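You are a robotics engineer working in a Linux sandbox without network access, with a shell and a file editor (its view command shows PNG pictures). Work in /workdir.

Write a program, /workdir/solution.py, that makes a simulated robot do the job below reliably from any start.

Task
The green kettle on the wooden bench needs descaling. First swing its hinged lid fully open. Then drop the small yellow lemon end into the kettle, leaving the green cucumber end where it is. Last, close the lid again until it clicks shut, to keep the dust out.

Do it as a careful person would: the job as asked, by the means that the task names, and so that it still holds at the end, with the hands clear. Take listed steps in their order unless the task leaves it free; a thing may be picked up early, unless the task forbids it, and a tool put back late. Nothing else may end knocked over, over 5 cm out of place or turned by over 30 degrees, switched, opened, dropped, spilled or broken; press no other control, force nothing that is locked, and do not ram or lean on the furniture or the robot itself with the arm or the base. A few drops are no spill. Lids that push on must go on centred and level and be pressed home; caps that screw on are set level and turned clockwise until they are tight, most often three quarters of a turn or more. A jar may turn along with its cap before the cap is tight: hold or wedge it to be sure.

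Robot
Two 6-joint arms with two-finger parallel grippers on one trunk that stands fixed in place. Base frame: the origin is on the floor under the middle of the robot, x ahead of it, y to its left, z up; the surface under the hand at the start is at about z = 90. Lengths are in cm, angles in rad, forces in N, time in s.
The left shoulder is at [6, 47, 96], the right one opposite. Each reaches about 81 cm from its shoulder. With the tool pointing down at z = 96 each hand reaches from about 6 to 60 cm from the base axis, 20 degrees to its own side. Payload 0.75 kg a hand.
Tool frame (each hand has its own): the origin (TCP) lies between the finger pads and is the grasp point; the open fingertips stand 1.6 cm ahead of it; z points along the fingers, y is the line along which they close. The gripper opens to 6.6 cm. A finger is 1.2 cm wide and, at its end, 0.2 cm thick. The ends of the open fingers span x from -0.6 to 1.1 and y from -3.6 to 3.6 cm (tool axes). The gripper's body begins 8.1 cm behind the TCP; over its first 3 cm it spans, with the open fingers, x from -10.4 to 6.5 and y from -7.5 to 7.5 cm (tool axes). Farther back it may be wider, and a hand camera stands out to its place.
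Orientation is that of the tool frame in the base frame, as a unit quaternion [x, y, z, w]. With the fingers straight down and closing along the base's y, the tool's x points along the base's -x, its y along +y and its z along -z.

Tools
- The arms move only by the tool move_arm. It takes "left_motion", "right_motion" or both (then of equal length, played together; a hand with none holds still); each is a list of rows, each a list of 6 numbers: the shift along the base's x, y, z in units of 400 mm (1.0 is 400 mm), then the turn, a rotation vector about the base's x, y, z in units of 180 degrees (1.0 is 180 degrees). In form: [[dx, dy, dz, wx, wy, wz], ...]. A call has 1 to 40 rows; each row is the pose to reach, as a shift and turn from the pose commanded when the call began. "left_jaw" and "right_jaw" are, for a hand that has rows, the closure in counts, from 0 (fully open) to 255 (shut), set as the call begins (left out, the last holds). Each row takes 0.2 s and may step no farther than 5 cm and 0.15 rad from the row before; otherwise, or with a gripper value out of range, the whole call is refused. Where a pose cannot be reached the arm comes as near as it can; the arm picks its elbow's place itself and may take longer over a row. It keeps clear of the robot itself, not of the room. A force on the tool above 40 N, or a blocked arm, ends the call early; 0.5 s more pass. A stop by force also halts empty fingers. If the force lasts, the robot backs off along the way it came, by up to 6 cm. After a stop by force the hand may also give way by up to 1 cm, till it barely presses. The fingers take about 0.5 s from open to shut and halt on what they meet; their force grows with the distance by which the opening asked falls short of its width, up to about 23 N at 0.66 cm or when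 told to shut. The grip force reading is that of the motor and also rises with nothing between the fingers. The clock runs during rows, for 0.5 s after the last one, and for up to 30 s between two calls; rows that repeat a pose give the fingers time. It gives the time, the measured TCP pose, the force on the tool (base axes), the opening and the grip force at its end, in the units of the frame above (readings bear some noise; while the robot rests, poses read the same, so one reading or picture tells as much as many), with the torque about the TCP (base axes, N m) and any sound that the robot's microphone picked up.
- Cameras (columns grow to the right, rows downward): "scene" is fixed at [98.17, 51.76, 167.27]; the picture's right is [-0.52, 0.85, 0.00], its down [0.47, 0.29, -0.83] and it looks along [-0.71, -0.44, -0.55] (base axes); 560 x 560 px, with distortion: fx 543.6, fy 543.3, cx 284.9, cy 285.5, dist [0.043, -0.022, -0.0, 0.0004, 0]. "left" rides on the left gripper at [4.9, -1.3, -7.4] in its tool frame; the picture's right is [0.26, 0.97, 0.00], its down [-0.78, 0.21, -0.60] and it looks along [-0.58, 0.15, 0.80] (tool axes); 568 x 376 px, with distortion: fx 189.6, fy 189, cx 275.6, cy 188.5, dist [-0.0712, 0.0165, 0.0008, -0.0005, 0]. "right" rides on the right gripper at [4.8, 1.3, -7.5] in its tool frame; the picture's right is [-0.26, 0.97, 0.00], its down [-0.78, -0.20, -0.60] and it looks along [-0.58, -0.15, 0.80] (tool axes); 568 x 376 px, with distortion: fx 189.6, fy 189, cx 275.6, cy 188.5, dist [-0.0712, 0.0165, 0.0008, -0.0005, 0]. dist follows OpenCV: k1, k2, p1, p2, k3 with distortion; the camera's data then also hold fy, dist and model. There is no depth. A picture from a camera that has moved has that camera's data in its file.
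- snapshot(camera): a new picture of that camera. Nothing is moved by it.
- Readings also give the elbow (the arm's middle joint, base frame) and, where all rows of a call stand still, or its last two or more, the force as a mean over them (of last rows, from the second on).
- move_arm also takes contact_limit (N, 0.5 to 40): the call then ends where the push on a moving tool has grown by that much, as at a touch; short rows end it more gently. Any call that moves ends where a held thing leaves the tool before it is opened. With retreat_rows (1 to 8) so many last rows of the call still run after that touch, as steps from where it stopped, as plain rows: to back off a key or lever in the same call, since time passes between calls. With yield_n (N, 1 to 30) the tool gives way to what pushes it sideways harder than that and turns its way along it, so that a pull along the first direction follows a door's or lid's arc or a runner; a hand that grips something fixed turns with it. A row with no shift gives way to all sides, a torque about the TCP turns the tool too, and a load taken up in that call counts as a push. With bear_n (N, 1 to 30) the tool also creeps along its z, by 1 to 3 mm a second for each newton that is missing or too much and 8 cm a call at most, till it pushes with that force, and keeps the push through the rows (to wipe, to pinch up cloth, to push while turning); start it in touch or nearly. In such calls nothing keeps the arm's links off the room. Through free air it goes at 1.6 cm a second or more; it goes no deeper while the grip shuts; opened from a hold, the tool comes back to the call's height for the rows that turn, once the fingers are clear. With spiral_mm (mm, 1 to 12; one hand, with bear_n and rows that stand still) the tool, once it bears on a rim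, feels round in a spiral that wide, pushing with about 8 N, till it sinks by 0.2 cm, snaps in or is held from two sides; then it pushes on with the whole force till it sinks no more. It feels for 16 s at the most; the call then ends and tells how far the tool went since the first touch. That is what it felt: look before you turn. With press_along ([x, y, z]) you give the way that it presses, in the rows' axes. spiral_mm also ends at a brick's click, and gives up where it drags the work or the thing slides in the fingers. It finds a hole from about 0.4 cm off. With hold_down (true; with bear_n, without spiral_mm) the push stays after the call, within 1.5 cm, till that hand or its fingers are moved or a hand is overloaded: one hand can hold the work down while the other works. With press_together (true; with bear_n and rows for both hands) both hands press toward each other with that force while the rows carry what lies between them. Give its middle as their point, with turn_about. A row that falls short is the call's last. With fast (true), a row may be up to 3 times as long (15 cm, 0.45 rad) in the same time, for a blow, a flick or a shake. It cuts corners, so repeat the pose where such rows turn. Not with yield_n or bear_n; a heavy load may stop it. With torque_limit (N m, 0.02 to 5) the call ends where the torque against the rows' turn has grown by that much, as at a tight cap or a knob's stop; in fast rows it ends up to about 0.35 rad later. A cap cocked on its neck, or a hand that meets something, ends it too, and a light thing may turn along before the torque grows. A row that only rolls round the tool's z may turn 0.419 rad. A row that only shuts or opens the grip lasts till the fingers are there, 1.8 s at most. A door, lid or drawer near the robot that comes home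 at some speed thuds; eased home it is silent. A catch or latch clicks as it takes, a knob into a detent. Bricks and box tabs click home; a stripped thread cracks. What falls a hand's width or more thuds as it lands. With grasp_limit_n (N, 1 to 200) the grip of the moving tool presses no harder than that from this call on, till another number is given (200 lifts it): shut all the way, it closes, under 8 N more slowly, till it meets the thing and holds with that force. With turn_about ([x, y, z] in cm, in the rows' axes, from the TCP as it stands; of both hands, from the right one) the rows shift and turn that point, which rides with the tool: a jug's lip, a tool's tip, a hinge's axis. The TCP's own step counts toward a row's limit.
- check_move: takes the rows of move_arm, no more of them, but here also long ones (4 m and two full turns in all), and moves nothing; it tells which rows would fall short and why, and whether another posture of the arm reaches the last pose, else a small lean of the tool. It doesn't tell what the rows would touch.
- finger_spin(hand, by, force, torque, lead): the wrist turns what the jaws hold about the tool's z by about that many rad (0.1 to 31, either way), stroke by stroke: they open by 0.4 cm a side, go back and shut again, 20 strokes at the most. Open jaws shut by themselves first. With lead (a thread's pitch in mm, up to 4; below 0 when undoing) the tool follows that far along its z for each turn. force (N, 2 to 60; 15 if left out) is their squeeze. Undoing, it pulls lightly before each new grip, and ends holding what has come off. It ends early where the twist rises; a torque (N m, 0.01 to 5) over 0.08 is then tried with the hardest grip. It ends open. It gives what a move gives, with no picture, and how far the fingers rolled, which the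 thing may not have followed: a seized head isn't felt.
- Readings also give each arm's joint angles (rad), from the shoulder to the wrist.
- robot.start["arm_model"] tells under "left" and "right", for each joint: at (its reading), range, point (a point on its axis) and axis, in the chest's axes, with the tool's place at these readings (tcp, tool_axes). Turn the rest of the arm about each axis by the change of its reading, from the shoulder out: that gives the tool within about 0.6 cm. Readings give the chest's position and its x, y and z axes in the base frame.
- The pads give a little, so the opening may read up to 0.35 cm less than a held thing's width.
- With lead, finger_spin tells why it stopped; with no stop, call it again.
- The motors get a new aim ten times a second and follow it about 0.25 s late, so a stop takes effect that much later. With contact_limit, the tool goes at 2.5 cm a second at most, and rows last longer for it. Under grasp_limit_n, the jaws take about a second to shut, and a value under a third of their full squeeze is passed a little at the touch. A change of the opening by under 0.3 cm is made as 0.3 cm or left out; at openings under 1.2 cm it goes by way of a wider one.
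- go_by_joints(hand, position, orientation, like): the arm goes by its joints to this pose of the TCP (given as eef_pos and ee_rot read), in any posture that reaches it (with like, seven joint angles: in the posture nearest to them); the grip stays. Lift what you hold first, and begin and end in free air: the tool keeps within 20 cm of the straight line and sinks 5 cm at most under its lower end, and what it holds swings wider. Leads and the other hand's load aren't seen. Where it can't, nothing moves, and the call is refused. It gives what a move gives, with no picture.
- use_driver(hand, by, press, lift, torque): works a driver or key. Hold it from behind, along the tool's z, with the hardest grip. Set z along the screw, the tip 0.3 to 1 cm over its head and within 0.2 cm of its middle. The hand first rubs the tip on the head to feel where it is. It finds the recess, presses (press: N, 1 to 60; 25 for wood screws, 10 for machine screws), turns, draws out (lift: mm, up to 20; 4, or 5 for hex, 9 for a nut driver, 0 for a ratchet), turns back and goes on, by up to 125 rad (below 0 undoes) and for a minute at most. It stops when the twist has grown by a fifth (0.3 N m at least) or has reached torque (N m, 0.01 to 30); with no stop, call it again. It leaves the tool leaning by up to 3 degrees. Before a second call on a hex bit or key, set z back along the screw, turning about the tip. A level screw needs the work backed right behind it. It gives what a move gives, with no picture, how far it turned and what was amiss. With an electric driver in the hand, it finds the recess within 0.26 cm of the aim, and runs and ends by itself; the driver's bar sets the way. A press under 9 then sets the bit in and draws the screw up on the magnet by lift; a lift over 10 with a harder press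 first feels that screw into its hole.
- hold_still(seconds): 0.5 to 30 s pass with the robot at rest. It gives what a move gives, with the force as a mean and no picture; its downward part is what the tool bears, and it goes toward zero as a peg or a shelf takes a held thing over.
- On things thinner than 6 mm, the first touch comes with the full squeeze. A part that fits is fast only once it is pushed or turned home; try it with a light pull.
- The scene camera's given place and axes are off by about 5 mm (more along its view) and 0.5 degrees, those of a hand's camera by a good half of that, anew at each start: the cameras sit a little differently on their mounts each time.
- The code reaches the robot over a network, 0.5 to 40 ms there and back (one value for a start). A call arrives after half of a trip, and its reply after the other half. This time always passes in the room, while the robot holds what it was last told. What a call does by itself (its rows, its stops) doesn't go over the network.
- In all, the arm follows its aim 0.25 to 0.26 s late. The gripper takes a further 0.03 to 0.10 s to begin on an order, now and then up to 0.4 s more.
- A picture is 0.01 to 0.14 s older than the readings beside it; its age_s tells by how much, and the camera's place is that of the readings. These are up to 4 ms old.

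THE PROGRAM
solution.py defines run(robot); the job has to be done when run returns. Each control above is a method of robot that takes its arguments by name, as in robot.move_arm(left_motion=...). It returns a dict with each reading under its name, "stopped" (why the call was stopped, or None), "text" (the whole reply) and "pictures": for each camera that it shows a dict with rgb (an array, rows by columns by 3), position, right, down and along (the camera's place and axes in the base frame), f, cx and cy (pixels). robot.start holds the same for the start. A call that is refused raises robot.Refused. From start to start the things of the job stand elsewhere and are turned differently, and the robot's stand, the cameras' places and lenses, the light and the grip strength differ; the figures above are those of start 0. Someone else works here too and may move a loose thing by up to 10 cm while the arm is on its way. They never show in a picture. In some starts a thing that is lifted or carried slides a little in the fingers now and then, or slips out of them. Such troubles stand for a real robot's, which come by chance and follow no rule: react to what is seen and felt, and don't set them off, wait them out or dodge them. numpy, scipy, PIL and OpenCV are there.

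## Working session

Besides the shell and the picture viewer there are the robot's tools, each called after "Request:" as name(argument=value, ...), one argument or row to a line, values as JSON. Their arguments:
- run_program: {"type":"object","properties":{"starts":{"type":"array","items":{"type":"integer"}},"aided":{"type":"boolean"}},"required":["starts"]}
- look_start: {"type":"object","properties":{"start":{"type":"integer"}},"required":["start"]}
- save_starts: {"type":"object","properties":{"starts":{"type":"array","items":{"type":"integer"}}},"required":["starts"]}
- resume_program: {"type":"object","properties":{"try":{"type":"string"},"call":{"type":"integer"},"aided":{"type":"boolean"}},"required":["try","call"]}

Start 0 reads:
t: 0.0
left_eef_pos: [30.07, 47.04, 115.82]
left_ee_rot: [0.001, 1.0, 0.0, -0.004]
left_force: [-0.4, -0.1, 0.0]
left_ft_torque: [-0.01, -0.01, 0.01]
left_opening: 6.59
left_grip_force: 0.0
left_joint angles: [-0.002, -0.335, 0.0, 1.583, 0.0, 1.901, -0.003]
left_elbow: [1.7, 47.0, 126.31]
right_eef_pos: [30.06, -47.03, 115.79]
right_ee_rot: [-0.001, 1.0, -0.001, -0.003]
right_force: [0.2, 0.0, -0.3]
right_ft_torque: [-0.02, -0.01, 0.05]
right_opening: 6.59
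right_grip_force: 0.0
right_joint angles: [0.0, -0.335, 0.0, 1.585, -0.002, 1.901, -0.003]
right_elbow: [1.81, -46.98, 126.28]
chest position: [0.02, -0.0, 96.0]
chest axes: [[1.0, 0.0, 0.0], [0.0, 1.0, 0.0], [0.0, 0.0, 1.0]]
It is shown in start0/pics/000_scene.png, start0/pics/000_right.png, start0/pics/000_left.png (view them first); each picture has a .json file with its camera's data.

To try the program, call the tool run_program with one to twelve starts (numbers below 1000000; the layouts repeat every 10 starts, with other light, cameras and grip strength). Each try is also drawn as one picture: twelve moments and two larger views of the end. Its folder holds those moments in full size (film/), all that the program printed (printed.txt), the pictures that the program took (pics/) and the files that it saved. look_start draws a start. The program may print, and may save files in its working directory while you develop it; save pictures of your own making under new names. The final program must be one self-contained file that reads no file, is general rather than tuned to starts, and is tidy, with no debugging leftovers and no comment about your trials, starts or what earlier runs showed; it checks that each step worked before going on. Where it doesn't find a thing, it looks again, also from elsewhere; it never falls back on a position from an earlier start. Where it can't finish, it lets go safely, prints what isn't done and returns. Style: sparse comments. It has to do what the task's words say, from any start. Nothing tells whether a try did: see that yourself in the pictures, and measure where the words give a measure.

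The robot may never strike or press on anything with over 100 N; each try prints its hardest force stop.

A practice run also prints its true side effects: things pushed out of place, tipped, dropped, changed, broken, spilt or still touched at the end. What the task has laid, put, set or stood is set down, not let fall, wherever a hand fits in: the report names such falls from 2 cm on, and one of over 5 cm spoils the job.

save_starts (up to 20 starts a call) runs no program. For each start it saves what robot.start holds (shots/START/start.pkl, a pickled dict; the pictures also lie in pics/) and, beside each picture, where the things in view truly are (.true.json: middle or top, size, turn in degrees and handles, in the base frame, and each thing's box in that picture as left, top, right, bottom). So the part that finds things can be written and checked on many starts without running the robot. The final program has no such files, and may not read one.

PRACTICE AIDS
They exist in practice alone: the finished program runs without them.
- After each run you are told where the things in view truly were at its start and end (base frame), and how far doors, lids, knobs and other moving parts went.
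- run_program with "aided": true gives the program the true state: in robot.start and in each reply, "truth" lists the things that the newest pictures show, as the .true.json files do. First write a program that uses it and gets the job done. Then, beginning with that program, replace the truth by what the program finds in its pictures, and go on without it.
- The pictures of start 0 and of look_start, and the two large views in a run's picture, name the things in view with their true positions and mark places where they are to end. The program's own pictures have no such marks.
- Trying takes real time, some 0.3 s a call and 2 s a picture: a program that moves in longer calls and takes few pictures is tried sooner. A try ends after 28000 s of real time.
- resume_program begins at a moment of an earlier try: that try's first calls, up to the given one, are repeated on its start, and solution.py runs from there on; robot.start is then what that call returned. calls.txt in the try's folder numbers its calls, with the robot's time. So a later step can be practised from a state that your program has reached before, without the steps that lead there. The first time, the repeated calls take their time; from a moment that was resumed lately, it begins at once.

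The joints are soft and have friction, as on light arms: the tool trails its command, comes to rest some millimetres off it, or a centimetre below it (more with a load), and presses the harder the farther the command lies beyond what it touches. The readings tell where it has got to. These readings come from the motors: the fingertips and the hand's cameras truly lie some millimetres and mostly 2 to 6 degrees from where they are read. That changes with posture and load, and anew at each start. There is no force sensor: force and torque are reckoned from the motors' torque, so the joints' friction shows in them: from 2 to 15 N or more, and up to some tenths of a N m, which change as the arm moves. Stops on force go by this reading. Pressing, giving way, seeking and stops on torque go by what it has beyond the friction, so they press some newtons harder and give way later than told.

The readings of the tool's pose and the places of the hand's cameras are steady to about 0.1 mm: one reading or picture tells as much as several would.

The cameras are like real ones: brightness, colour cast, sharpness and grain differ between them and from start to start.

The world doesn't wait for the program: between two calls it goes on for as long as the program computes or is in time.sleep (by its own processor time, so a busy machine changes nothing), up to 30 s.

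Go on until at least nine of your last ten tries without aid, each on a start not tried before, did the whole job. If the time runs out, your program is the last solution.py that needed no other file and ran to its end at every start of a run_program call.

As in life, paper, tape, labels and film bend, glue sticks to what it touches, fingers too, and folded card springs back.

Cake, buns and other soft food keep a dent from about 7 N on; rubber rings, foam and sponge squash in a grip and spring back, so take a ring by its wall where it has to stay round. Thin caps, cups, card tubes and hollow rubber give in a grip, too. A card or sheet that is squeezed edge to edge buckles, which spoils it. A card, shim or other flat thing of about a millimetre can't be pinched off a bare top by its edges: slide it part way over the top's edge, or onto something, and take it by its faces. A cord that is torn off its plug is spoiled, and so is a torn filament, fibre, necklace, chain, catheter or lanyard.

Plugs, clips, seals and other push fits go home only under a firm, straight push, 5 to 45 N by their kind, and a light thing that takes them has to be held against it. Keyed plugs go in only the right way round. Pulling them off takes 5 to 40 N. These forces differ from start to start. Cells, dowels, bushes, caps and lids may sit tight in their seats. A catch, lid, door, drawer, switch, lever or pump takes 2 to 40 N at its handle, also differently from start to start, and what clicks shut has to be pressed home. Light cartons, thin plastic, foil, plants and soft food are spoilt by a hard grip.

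```bash
cd /workdir; ls -laR . | head -50; cat start0/pics/*.json; nproc; free -g; python3 -c "import cv2, scipy, numpy; print(cv2.__version__, scipy.__version__, numpy.__version__)"; pip list 2>/dev/null
```

```text
.:
total 16
drwxr-xr-x  4 agent agent 4096 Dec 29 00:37 .
drwxr-xr-x 22 root  root  4096 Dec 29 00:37 ..
drwxr-xr-x  2 agent agent 4096 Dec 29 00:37 pics
drwxr-xr-x  3 agent agent 4096 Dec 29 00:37 start0

./pics:
total 8
drwxr-xr-x 2 agent agent 4096 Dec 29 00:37 .
drwxr-xr-x 4 agent agent 4096 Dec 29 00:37 ..

./start0:
total 12
drwxr-xr-x 3 agent agent 4096 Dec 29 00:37 .
drwxr-xr-x 4 agent agent 4096 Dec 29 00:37 ..
drwxr-xr-x 2 agent agent 4096 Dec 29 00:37 pics

./start0/pics:
total 1116
drwxr-xr-x 2 agent agent   4096 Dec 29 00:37 .
drwxr-xr-x 3 agent agent   4096 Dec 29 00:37 ..
-rw-r--r-- 1 agent agent    274 Jan  1  1970 000_left.json
-rw-r--r-- 1 agent agent 313661 Jan  1  1970 000_left.png
-rw-r--r-- 1 agent agent    276 Jan  1  1970 000_right.json
-rw-r--r-- 1 agent agent 306503 Jan  1  1970 000_right.png
-rw-r--r-- 1 agent agent    270 Jan  1  1970 000_scene.json
-rw-r--r-- 1 agent agent 497526 Jan  1  1970 000_scene.png
{"position": [25.14, 45.72, 123.18], "right": [-0.2531, 0.9674, 0.0016], "down": [0.7799, 0.2031, 0.592], "along": [0.5724, 0.1511, -0.8059], "f": 189.6, "cx": 275.6, "cy": 188.5, "fy": 189.0, "dist": [-0.0712, 0.0165, 0.0008, -0.0005, 0], "model": "radial", "age_s": 0.111}{"position": [25.25, -45.73, 123.26], "right": [0.255, 0.9669, -0.0038], "down": [0.7801, -0.2035, 0.5916], "along": [0.5712, -0.1539, -0.8062], "f": 189.6, "cx": 275.6, "cy": 188.5, "fy": 189.0, "dist": [-0.0712, 0.0165, 0.0008, -0.0005, 0], "model": "radial", "age_s": 0.09}{"position": [98.17, 51.76, 167.27], "right": [-0.5247, 0.8513, 0.0], "down": [0.4701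, 0.2897, -0.8337], "along": [-0.7097, -0.4374, -0.5522], "f": 543.6, "cx": 284.9, "cy": 285.5, "fy": 543.3, "dist": [0.043, -0.022, -0.0, 0.0004, 0], "model": "radial", "age_s": 0.094}2
               total        used        free      shared  buff/cache   available
Mem:               3           0           3           0           0           3
Swap:              0           0           0
4.12.0 1.16.1 2.3.5
```

View /workdir/start0/pics/000_scene.png

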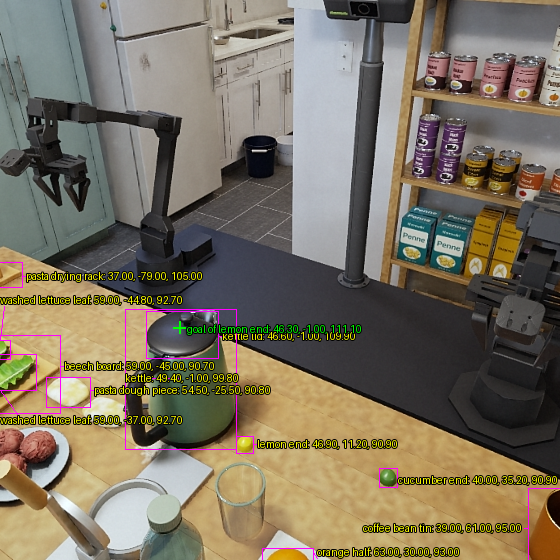

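View /workdir/start0/pics/000_left.png

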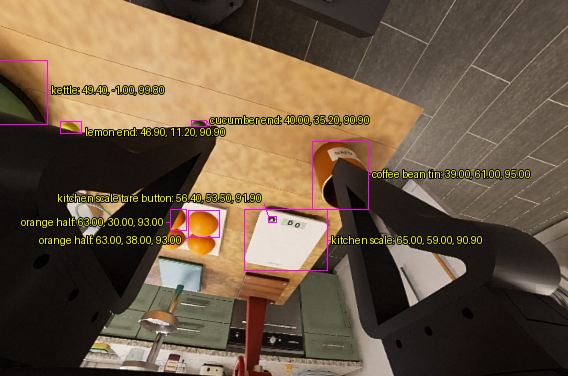

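View /workdir/start0/pics/000_right.png

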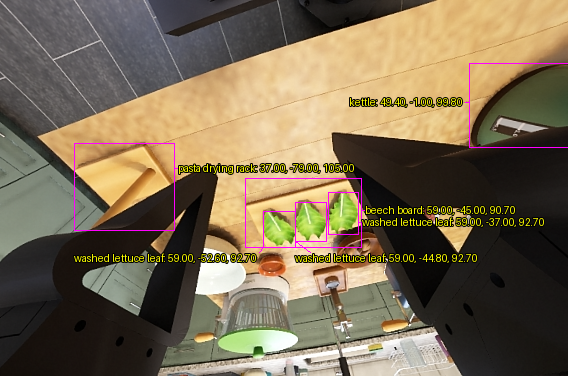

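Request:
save_starts(
  starts=[0,1,2,3,4,5,6,7,8,9,10,11,12,13,14,15,16,17,18,19],
)

```text
shots/0: start.pkl, pics/000_scene.true.json, pics/000_right.true.json, pics/000_left.true.json
shots/1: start.pkl, pics/000_scene.true.json, pics/000_right.true.json, pics/000_left.true.json
shots/2: start.pkl, pics/000_scene.true.json, pics/000_right.true.json, pics/000_left.true.json
shots/3: start.pkl, pics/000_scene.true.json, pics/000_right.true.json, pics/000_left.true.json
shots/4: start.pkl, pics/000_scene.true.json, pics/000_right.true.json, pics/000_left.true.json
shots/5: start.pkl, pics/000_scene.true.json, pics/000_right.true.json, pics/000_left.true.json
shots/6: start.pkl, pics/000_scene.true.json, pics/000_right.true.json, pics/000_left.true.json
shots/7: start.pkl, pics/000_scene.true.json, pics/000_right.true.json, pics/000_left.true.json
shots/8: start.pkl, pics/000_scene.true.json, pics/000_right.true.json, pics/000_left.true.json
shots/9: start.pkl, pics/000_scene.true.json, pics/000_right.true.json, pics/000_left.true.json
shots/10: start.pkl, pics/000_scene.true.json, pics/000_right.true.json, pics/000_left.true.json
shots/11: start.pkl, pics/000_scene.true.json, pics/000_right.true.json, pics/000_left.true.json
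shots/12: start.pkl, pics/000_scene.true.json, pics/000_right.true.json, pics/000_left.true.json
shots/13: start.pkl, pics/000_scene.true.json, pics/000_right.true.json, pics/000_left.true.json
shots/14: start.pkl, pics/000_scene.true.json, pics/000_right.true.json, pics/000_left.true.json
shots/15: start.pkl, pics/000_scene.true.json, pics/000_right.true.json, pics/000_left.true.json
shots/16: start.pkl, pics/000_scene.true.json, pics/000_right.true.json, pics/000_left.true.json
shots/17: start.pkl, pics/000_scene.true.json, pics/000_right.true.json, pics/000_left.true.json
shots/18: start.pkl, pics/000_scene.true.json, pics/000_right.true.json, pics/000_left.true.json
shots/19: start.pkl, pics/000_scene.true.json, pics/000_right.true.json, pics/000_left.true.json
```

```bash
cd /workdir; cat shots/0/pics/000_scene.true.json; echo; python3 -c "
import pickle
d=pickle.load(open('shots/0/start.pkl','rb'))
for k,v in d.items():
    if k=='pictures':
        for c,p in v.items(): print(c,{a:(b if a!='rgb' else b.shape) for a,b in p.items()})
    else: print(k,repr(v))
"
python3 -c "
from PIL import Image
for a in (0,1):
  im=Image.new('RGB',(560*3,560*2))
  for i in range(6):
    s=a*6+i
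    im.paste(Image.open(f'shots/{s}/pics/000_scene.png'),(560*(i%3),560*(i//3)))
  im.save(f'/tmp/m{a}.png')
"
```

```text
{"time_s": 0.0, "things": [{"name": "kettle lid", "centre": [46.6, -1.0, 109.9], "handles": [[45.0, -1.0, 112.2]], "moves": "turns", "axis": [0.0, 1.0, 0.0], "pivot": [52.4, -1.0, 109.9], "now": -0.0, "shut_open": [0.0, 82.0], "box": [146, 311, 218, 358]}, {"name": "lemon end", "centre": [46.9, 11.2, 90.9], "size": [3.0, 3.0, 1.8], "yaw": -73.0, "tilt": 0, "foot_top_z": [90.0, 91.8], "box": [236, 436, 253, 453]}, {"name": "kettle", "centre": [49.4, -1.0, 99.8], "size": [21.9, 15.6, 19.6], "yaw": 0.0, "tilt": 0, "foot_top_z": [90.0, 109.6], "handles": [[58.8, -1.0, 101.3]], "box": [125, 309, 236, 449]}, {"name": "coffee bean tin", "centre": [39.0, 61.0, 95.0], "size": [8.0, 8.0, 10.0], "yaw": -90.0, "tilt": 0, "foot_top_z": [90.0, 100.0], "box": [528, 488, 573, 573]}, {"name": "cucumber end", "centre": [40.0, 35.2, 90.9], "size": [3.0, 3.0, 1.8], "yaw": 90.0, "tilt": 0, "foot_top_z": [90.0, 91.8], "box": [379, 468, 397, 487]}, {"name": "kitchen scale tare button", "centre": [56.4, 53.5, 91.9], "handles": [[56.4, 53.5, 92.1]], "moves": "slides", "axis": [0.0, 0.0, -1.0], "now": -0.0, "shut_open": [0.0, 0.2]}, {"name": "pasta drying rack", "centre": [37.0, -79.0, 105.0], "size": [10.0, 18.0, 30.0], "yaw": 0.0, "tilt": 0, "foot_top_z": [90.0, 120.0], "box": [-1, 262, 22, 287]}, {"name": "washed lettuce leaf", "centre": [59.0, -44.8, 92.7], "size": [11.5, 7.3, 2.6], "yaw": 1.0, "tilt": 0, "foot_top_z": [91.4, 94.0], "box": [-1, 340, 10, 359]}, {"name": "washed lettuce leaf", "centre": [59.0, -52.6, 92.7], "size": [11.5, 7.2, 2.5], "yaw": 7.0, "tilt": 0, "foot_top_z": [91.4, 93.9]}, {"name": "beech board", "centre": [59.0, -45.0, 90.7], "size": [26.0, 16.0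, 1.4], "yaw": -90.0, "tilt": 0, "foot_top_z": [90.0, 91.4], "box": [-1, 335, 60, 413]}, {"name": "washed lettuce leaf", "centre": [59.0, -37.0, 92.7], "size": [11.5, 7.3, 2.6], "yaw": -5.0, "tilt": 0, "foot_top_z": [91.4, 94.0], "box": [-1, 354, 36, 390]}, {"name": "pasta dough piece", "centre": [54.5, -25.5, 90.8], "size": [8.9, 6.1, 1.6], "yaw": -95.0, "tilt": 0, "foot_top_z": [90.0, 91.6], "box": [46, 377, 90, 407]}, {"name": "orange half", "centre": [63.0, 38.0, 93.0], "size": [7.4, 7.4, 3.6], "yaw": 90.0, "tilt": 0, "foot_top_z": [91.2, 94.8]}, {"name": "orange half", "centre": [63.0, 30.0, 93.0], "size": [7.4, 7.4, 3.6], "yaw": 90.0, "tilt": 0, "foot_top_z": [91.2, 94.8], "box": [262, 548, 313, 571]}, {"name": "kitchen scale", "centre": [65.0, 59.0, 90.9], "size": [17.0, 22.0, 1.8], "yaw": -90.0, "tilt": 0, "foot_top_z": [90.0, 91.8]}]}
stopped None
text 't: 0.0\nleft_eef_pos: [30.07, 47.04, 115.82]\nleft_ee_rot: [0.001, 1.0, 0.0, -0.004]\nleft_force: [-0.4, -0.1, 0.0]\nleft_ft_torque: [-0.01, -0.01, 0.01]\nleft_opening: 6.59\nleft_grip_force: 0.0\nleft_joint angles: [-0.002, -0.335, 0.0, 1.583, 0.0, 1.901, -0.003]\nleft_elbow: [1.7, 47.0, 126.31]\nright_eef_pos: [30.06, -47.03, 115.79]\nright_ee_rot: [-0.001, 1.0, -0.001, -0.003]\nright_force: [0.2, 0.0, -0.3]\nright_ft_torque: [-0.02, -0.01, 0.05]\nright_opening: 6.59\nright_grip_force: 0.0\nright_joint angles: [0.0, -0.335, 0.0, 1.585, -0.002, 1.901, -0.003]\nright_elbow: [1.81, -46.98, 126.28]\nchest position: [0.02, -0.0, 96.0]\nchest axes: [[1.0, 0.0, 0.0], [0.0, 1.0, 0.0], [0.0, 0.0, 1.0]]'
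t 0.0
left_eef_pos [30.07, 47.04, 115.82]
left_ee_rot [0.001, 1.0, 0.0, -0.004]
left_force [-0.4, -0.1, 0.0]
left_ft_torque [-0.01, -0.01, 0.01]
left_opening 6.59
left_grip_force 0.0
left_joint angles [-0.002, -0.335, 0.0, 1.583, 0.0, 1.901, -0.003]
left_elbow [1.7, 47.0, 126.31]
right_eef_pos [30.06, -47.03, 115.79]
right_ee_rot [-0.001, 1.0, -0.001, -0.003]
right_force [0.2, 0.0, -0.3]
right_ft_torque [-0.02, -0.01, 0.05]
right_opening 6.59
right_grip_force 0.0
right_joint angles [0.0, -0.335, 0.0, 1.585, -0.002, 1.901, -0.003]
right_elbow [1.81, -46.98, 126.28]
chest position [0.02, -0.0, 96.0]
chest axes [[1.0, 0.0, 0.0], [0.0, 1.0, 0.0], [0.0, 0.0, 1.0]]
scene {'position': array([ 98.17,  51.76, 167.27]), 'right': array([-0.5247,  0.8513,  0.    ]), 'down': array([ 0.4701,  0.2897, -0.8337]), 'along': array([-0.7097, -0.4374, -0.5522]), 'f': 543.6, 'cx': 284.9, 'cy': 285.5, 'fy': 543.3, 'dist': array([ 0.043 , -0.022 , -0.    ,  0.0004,  0.    ]), 'model': 'radial', 'age_s': 0.094, 'rgb': (560, 560, 3)}
right {'position': array([ 25.25, -45.73, 123.26]), 'right': array([ 0.255 ,  0.9669, -0.0038]), 'down': array([ 0.7801, -0.2035,  0.5916]), 'along': array([ 0.5712, -0.1539, -0.8062]), 'f': 189.6, 'cx': 275.6, 'cy': 188.5, 'fy': 189.0, 'dist': array([-0.0712,  0.0165,  0.0008, -0.0005,  0.    ]), 'model': 'radial', 'age_s': 0.09, 'rgb': (376, 568, 3)}
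left {'position': array([ 25.14,  45.72, 123.18]), 'right': array([-0.2531,  0.9674,  0.0016]), 'down': array([0.7799, 0.2031, 0.592 ]), 'along': array([ 0.5724,  0.1511, -0.8059]), 'f': 189.6, 'cx': 275.6, 'cy': 188.5, 'fy': 189.0, 'dist': array([-0.0712,  0.0165,  0.0008, -0.0005,  0.    ]), 'model': 'radial', 'age_s': 0.111, 'rgb': (376, 568, 3)}
arm_model {'left': {'at': [-0.00157, -0.33545, 0.0, 1.58389, -0.00035, 1.90014, -0.00401], 'range': [[-3.05433, 3.05433], [-1.81514, 1.22173], [0.0, 0.0], [0.03491, 3.10669], [-3.05433, 3.05433], [-1.8326, 2.19911], [-3.05433, 3.05433]], 'point': [[6.0, 47.0, -4.8], [6.0, 47.0, 0.0], [6.0, 47.0, 0.0], [1.75, 46.99, 30.29], [20.72, 47.02, 36.62], [30.2, 47.04, 39.79], [30.13, 47.04, 29.32]], 'axis': [[0.0, 0.0, -1.0], [-0.0016, 1.0, 0.0], [0.0, 0.0, 0.0], [-0.0016, 1.0, 0.0], [-0.9485, -0.0015, -0.3168], [-0.0017, 1.0, 0.0003], [0.0071, -0.0003, 1.0]], 'slides': [False, False, False, False, False, False, False], 'tcp': [30.07, 47.04, 19.82], 'tool_axes': [[-1.0, 0.0016, 0.0063], [0.0016, 1.0, 0.0003], [-0.0063, 0.0003, -1.0]]}, 'right': {'at': [0.00017, -0.33493, 0.0, 1.58458, -0.00192, 1.90031, -0.00367], 'range': [[-3.05433, 3.05433], [-1.81514, 1.22173], [0.0, 0.0], [0.03491, 3.10669], [-3.05433, 3.05433], [-1.8326, 2.19911], [-3.05433, 3.05433]], 'point': [[6.0, -47.0, -4.81], [6.0, -47.0, 0.0], [6.0, -47.0, 0.0], [1.76, -47.0, 30.29], [20.74, -47.0, 36.6], [30.23, -46.99, 39.76], [30.14, -47.01, 29.29]], 'axis': [[0.0, 0.0, 1.0], [-0.0002, 1.0, 0.0], [0.0, 0.0, 0.0], [-0.0002, 1.0, 0.0], [0.9489, 0.0002, 0.3157], [0.0004, 1.0, -0.0018], [-0.0084, -0.0018, -1.0]], 'slides': [False, False, False, False, False, False, False], 'tcp': [30.07, -47.03, 19.79], 'tool_axes': [[-1.0, -0.0024, 0.0076], [-0.0025, 1.0, -0.0018], [-0.0076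, -0.0018, -1.0]]}}
```

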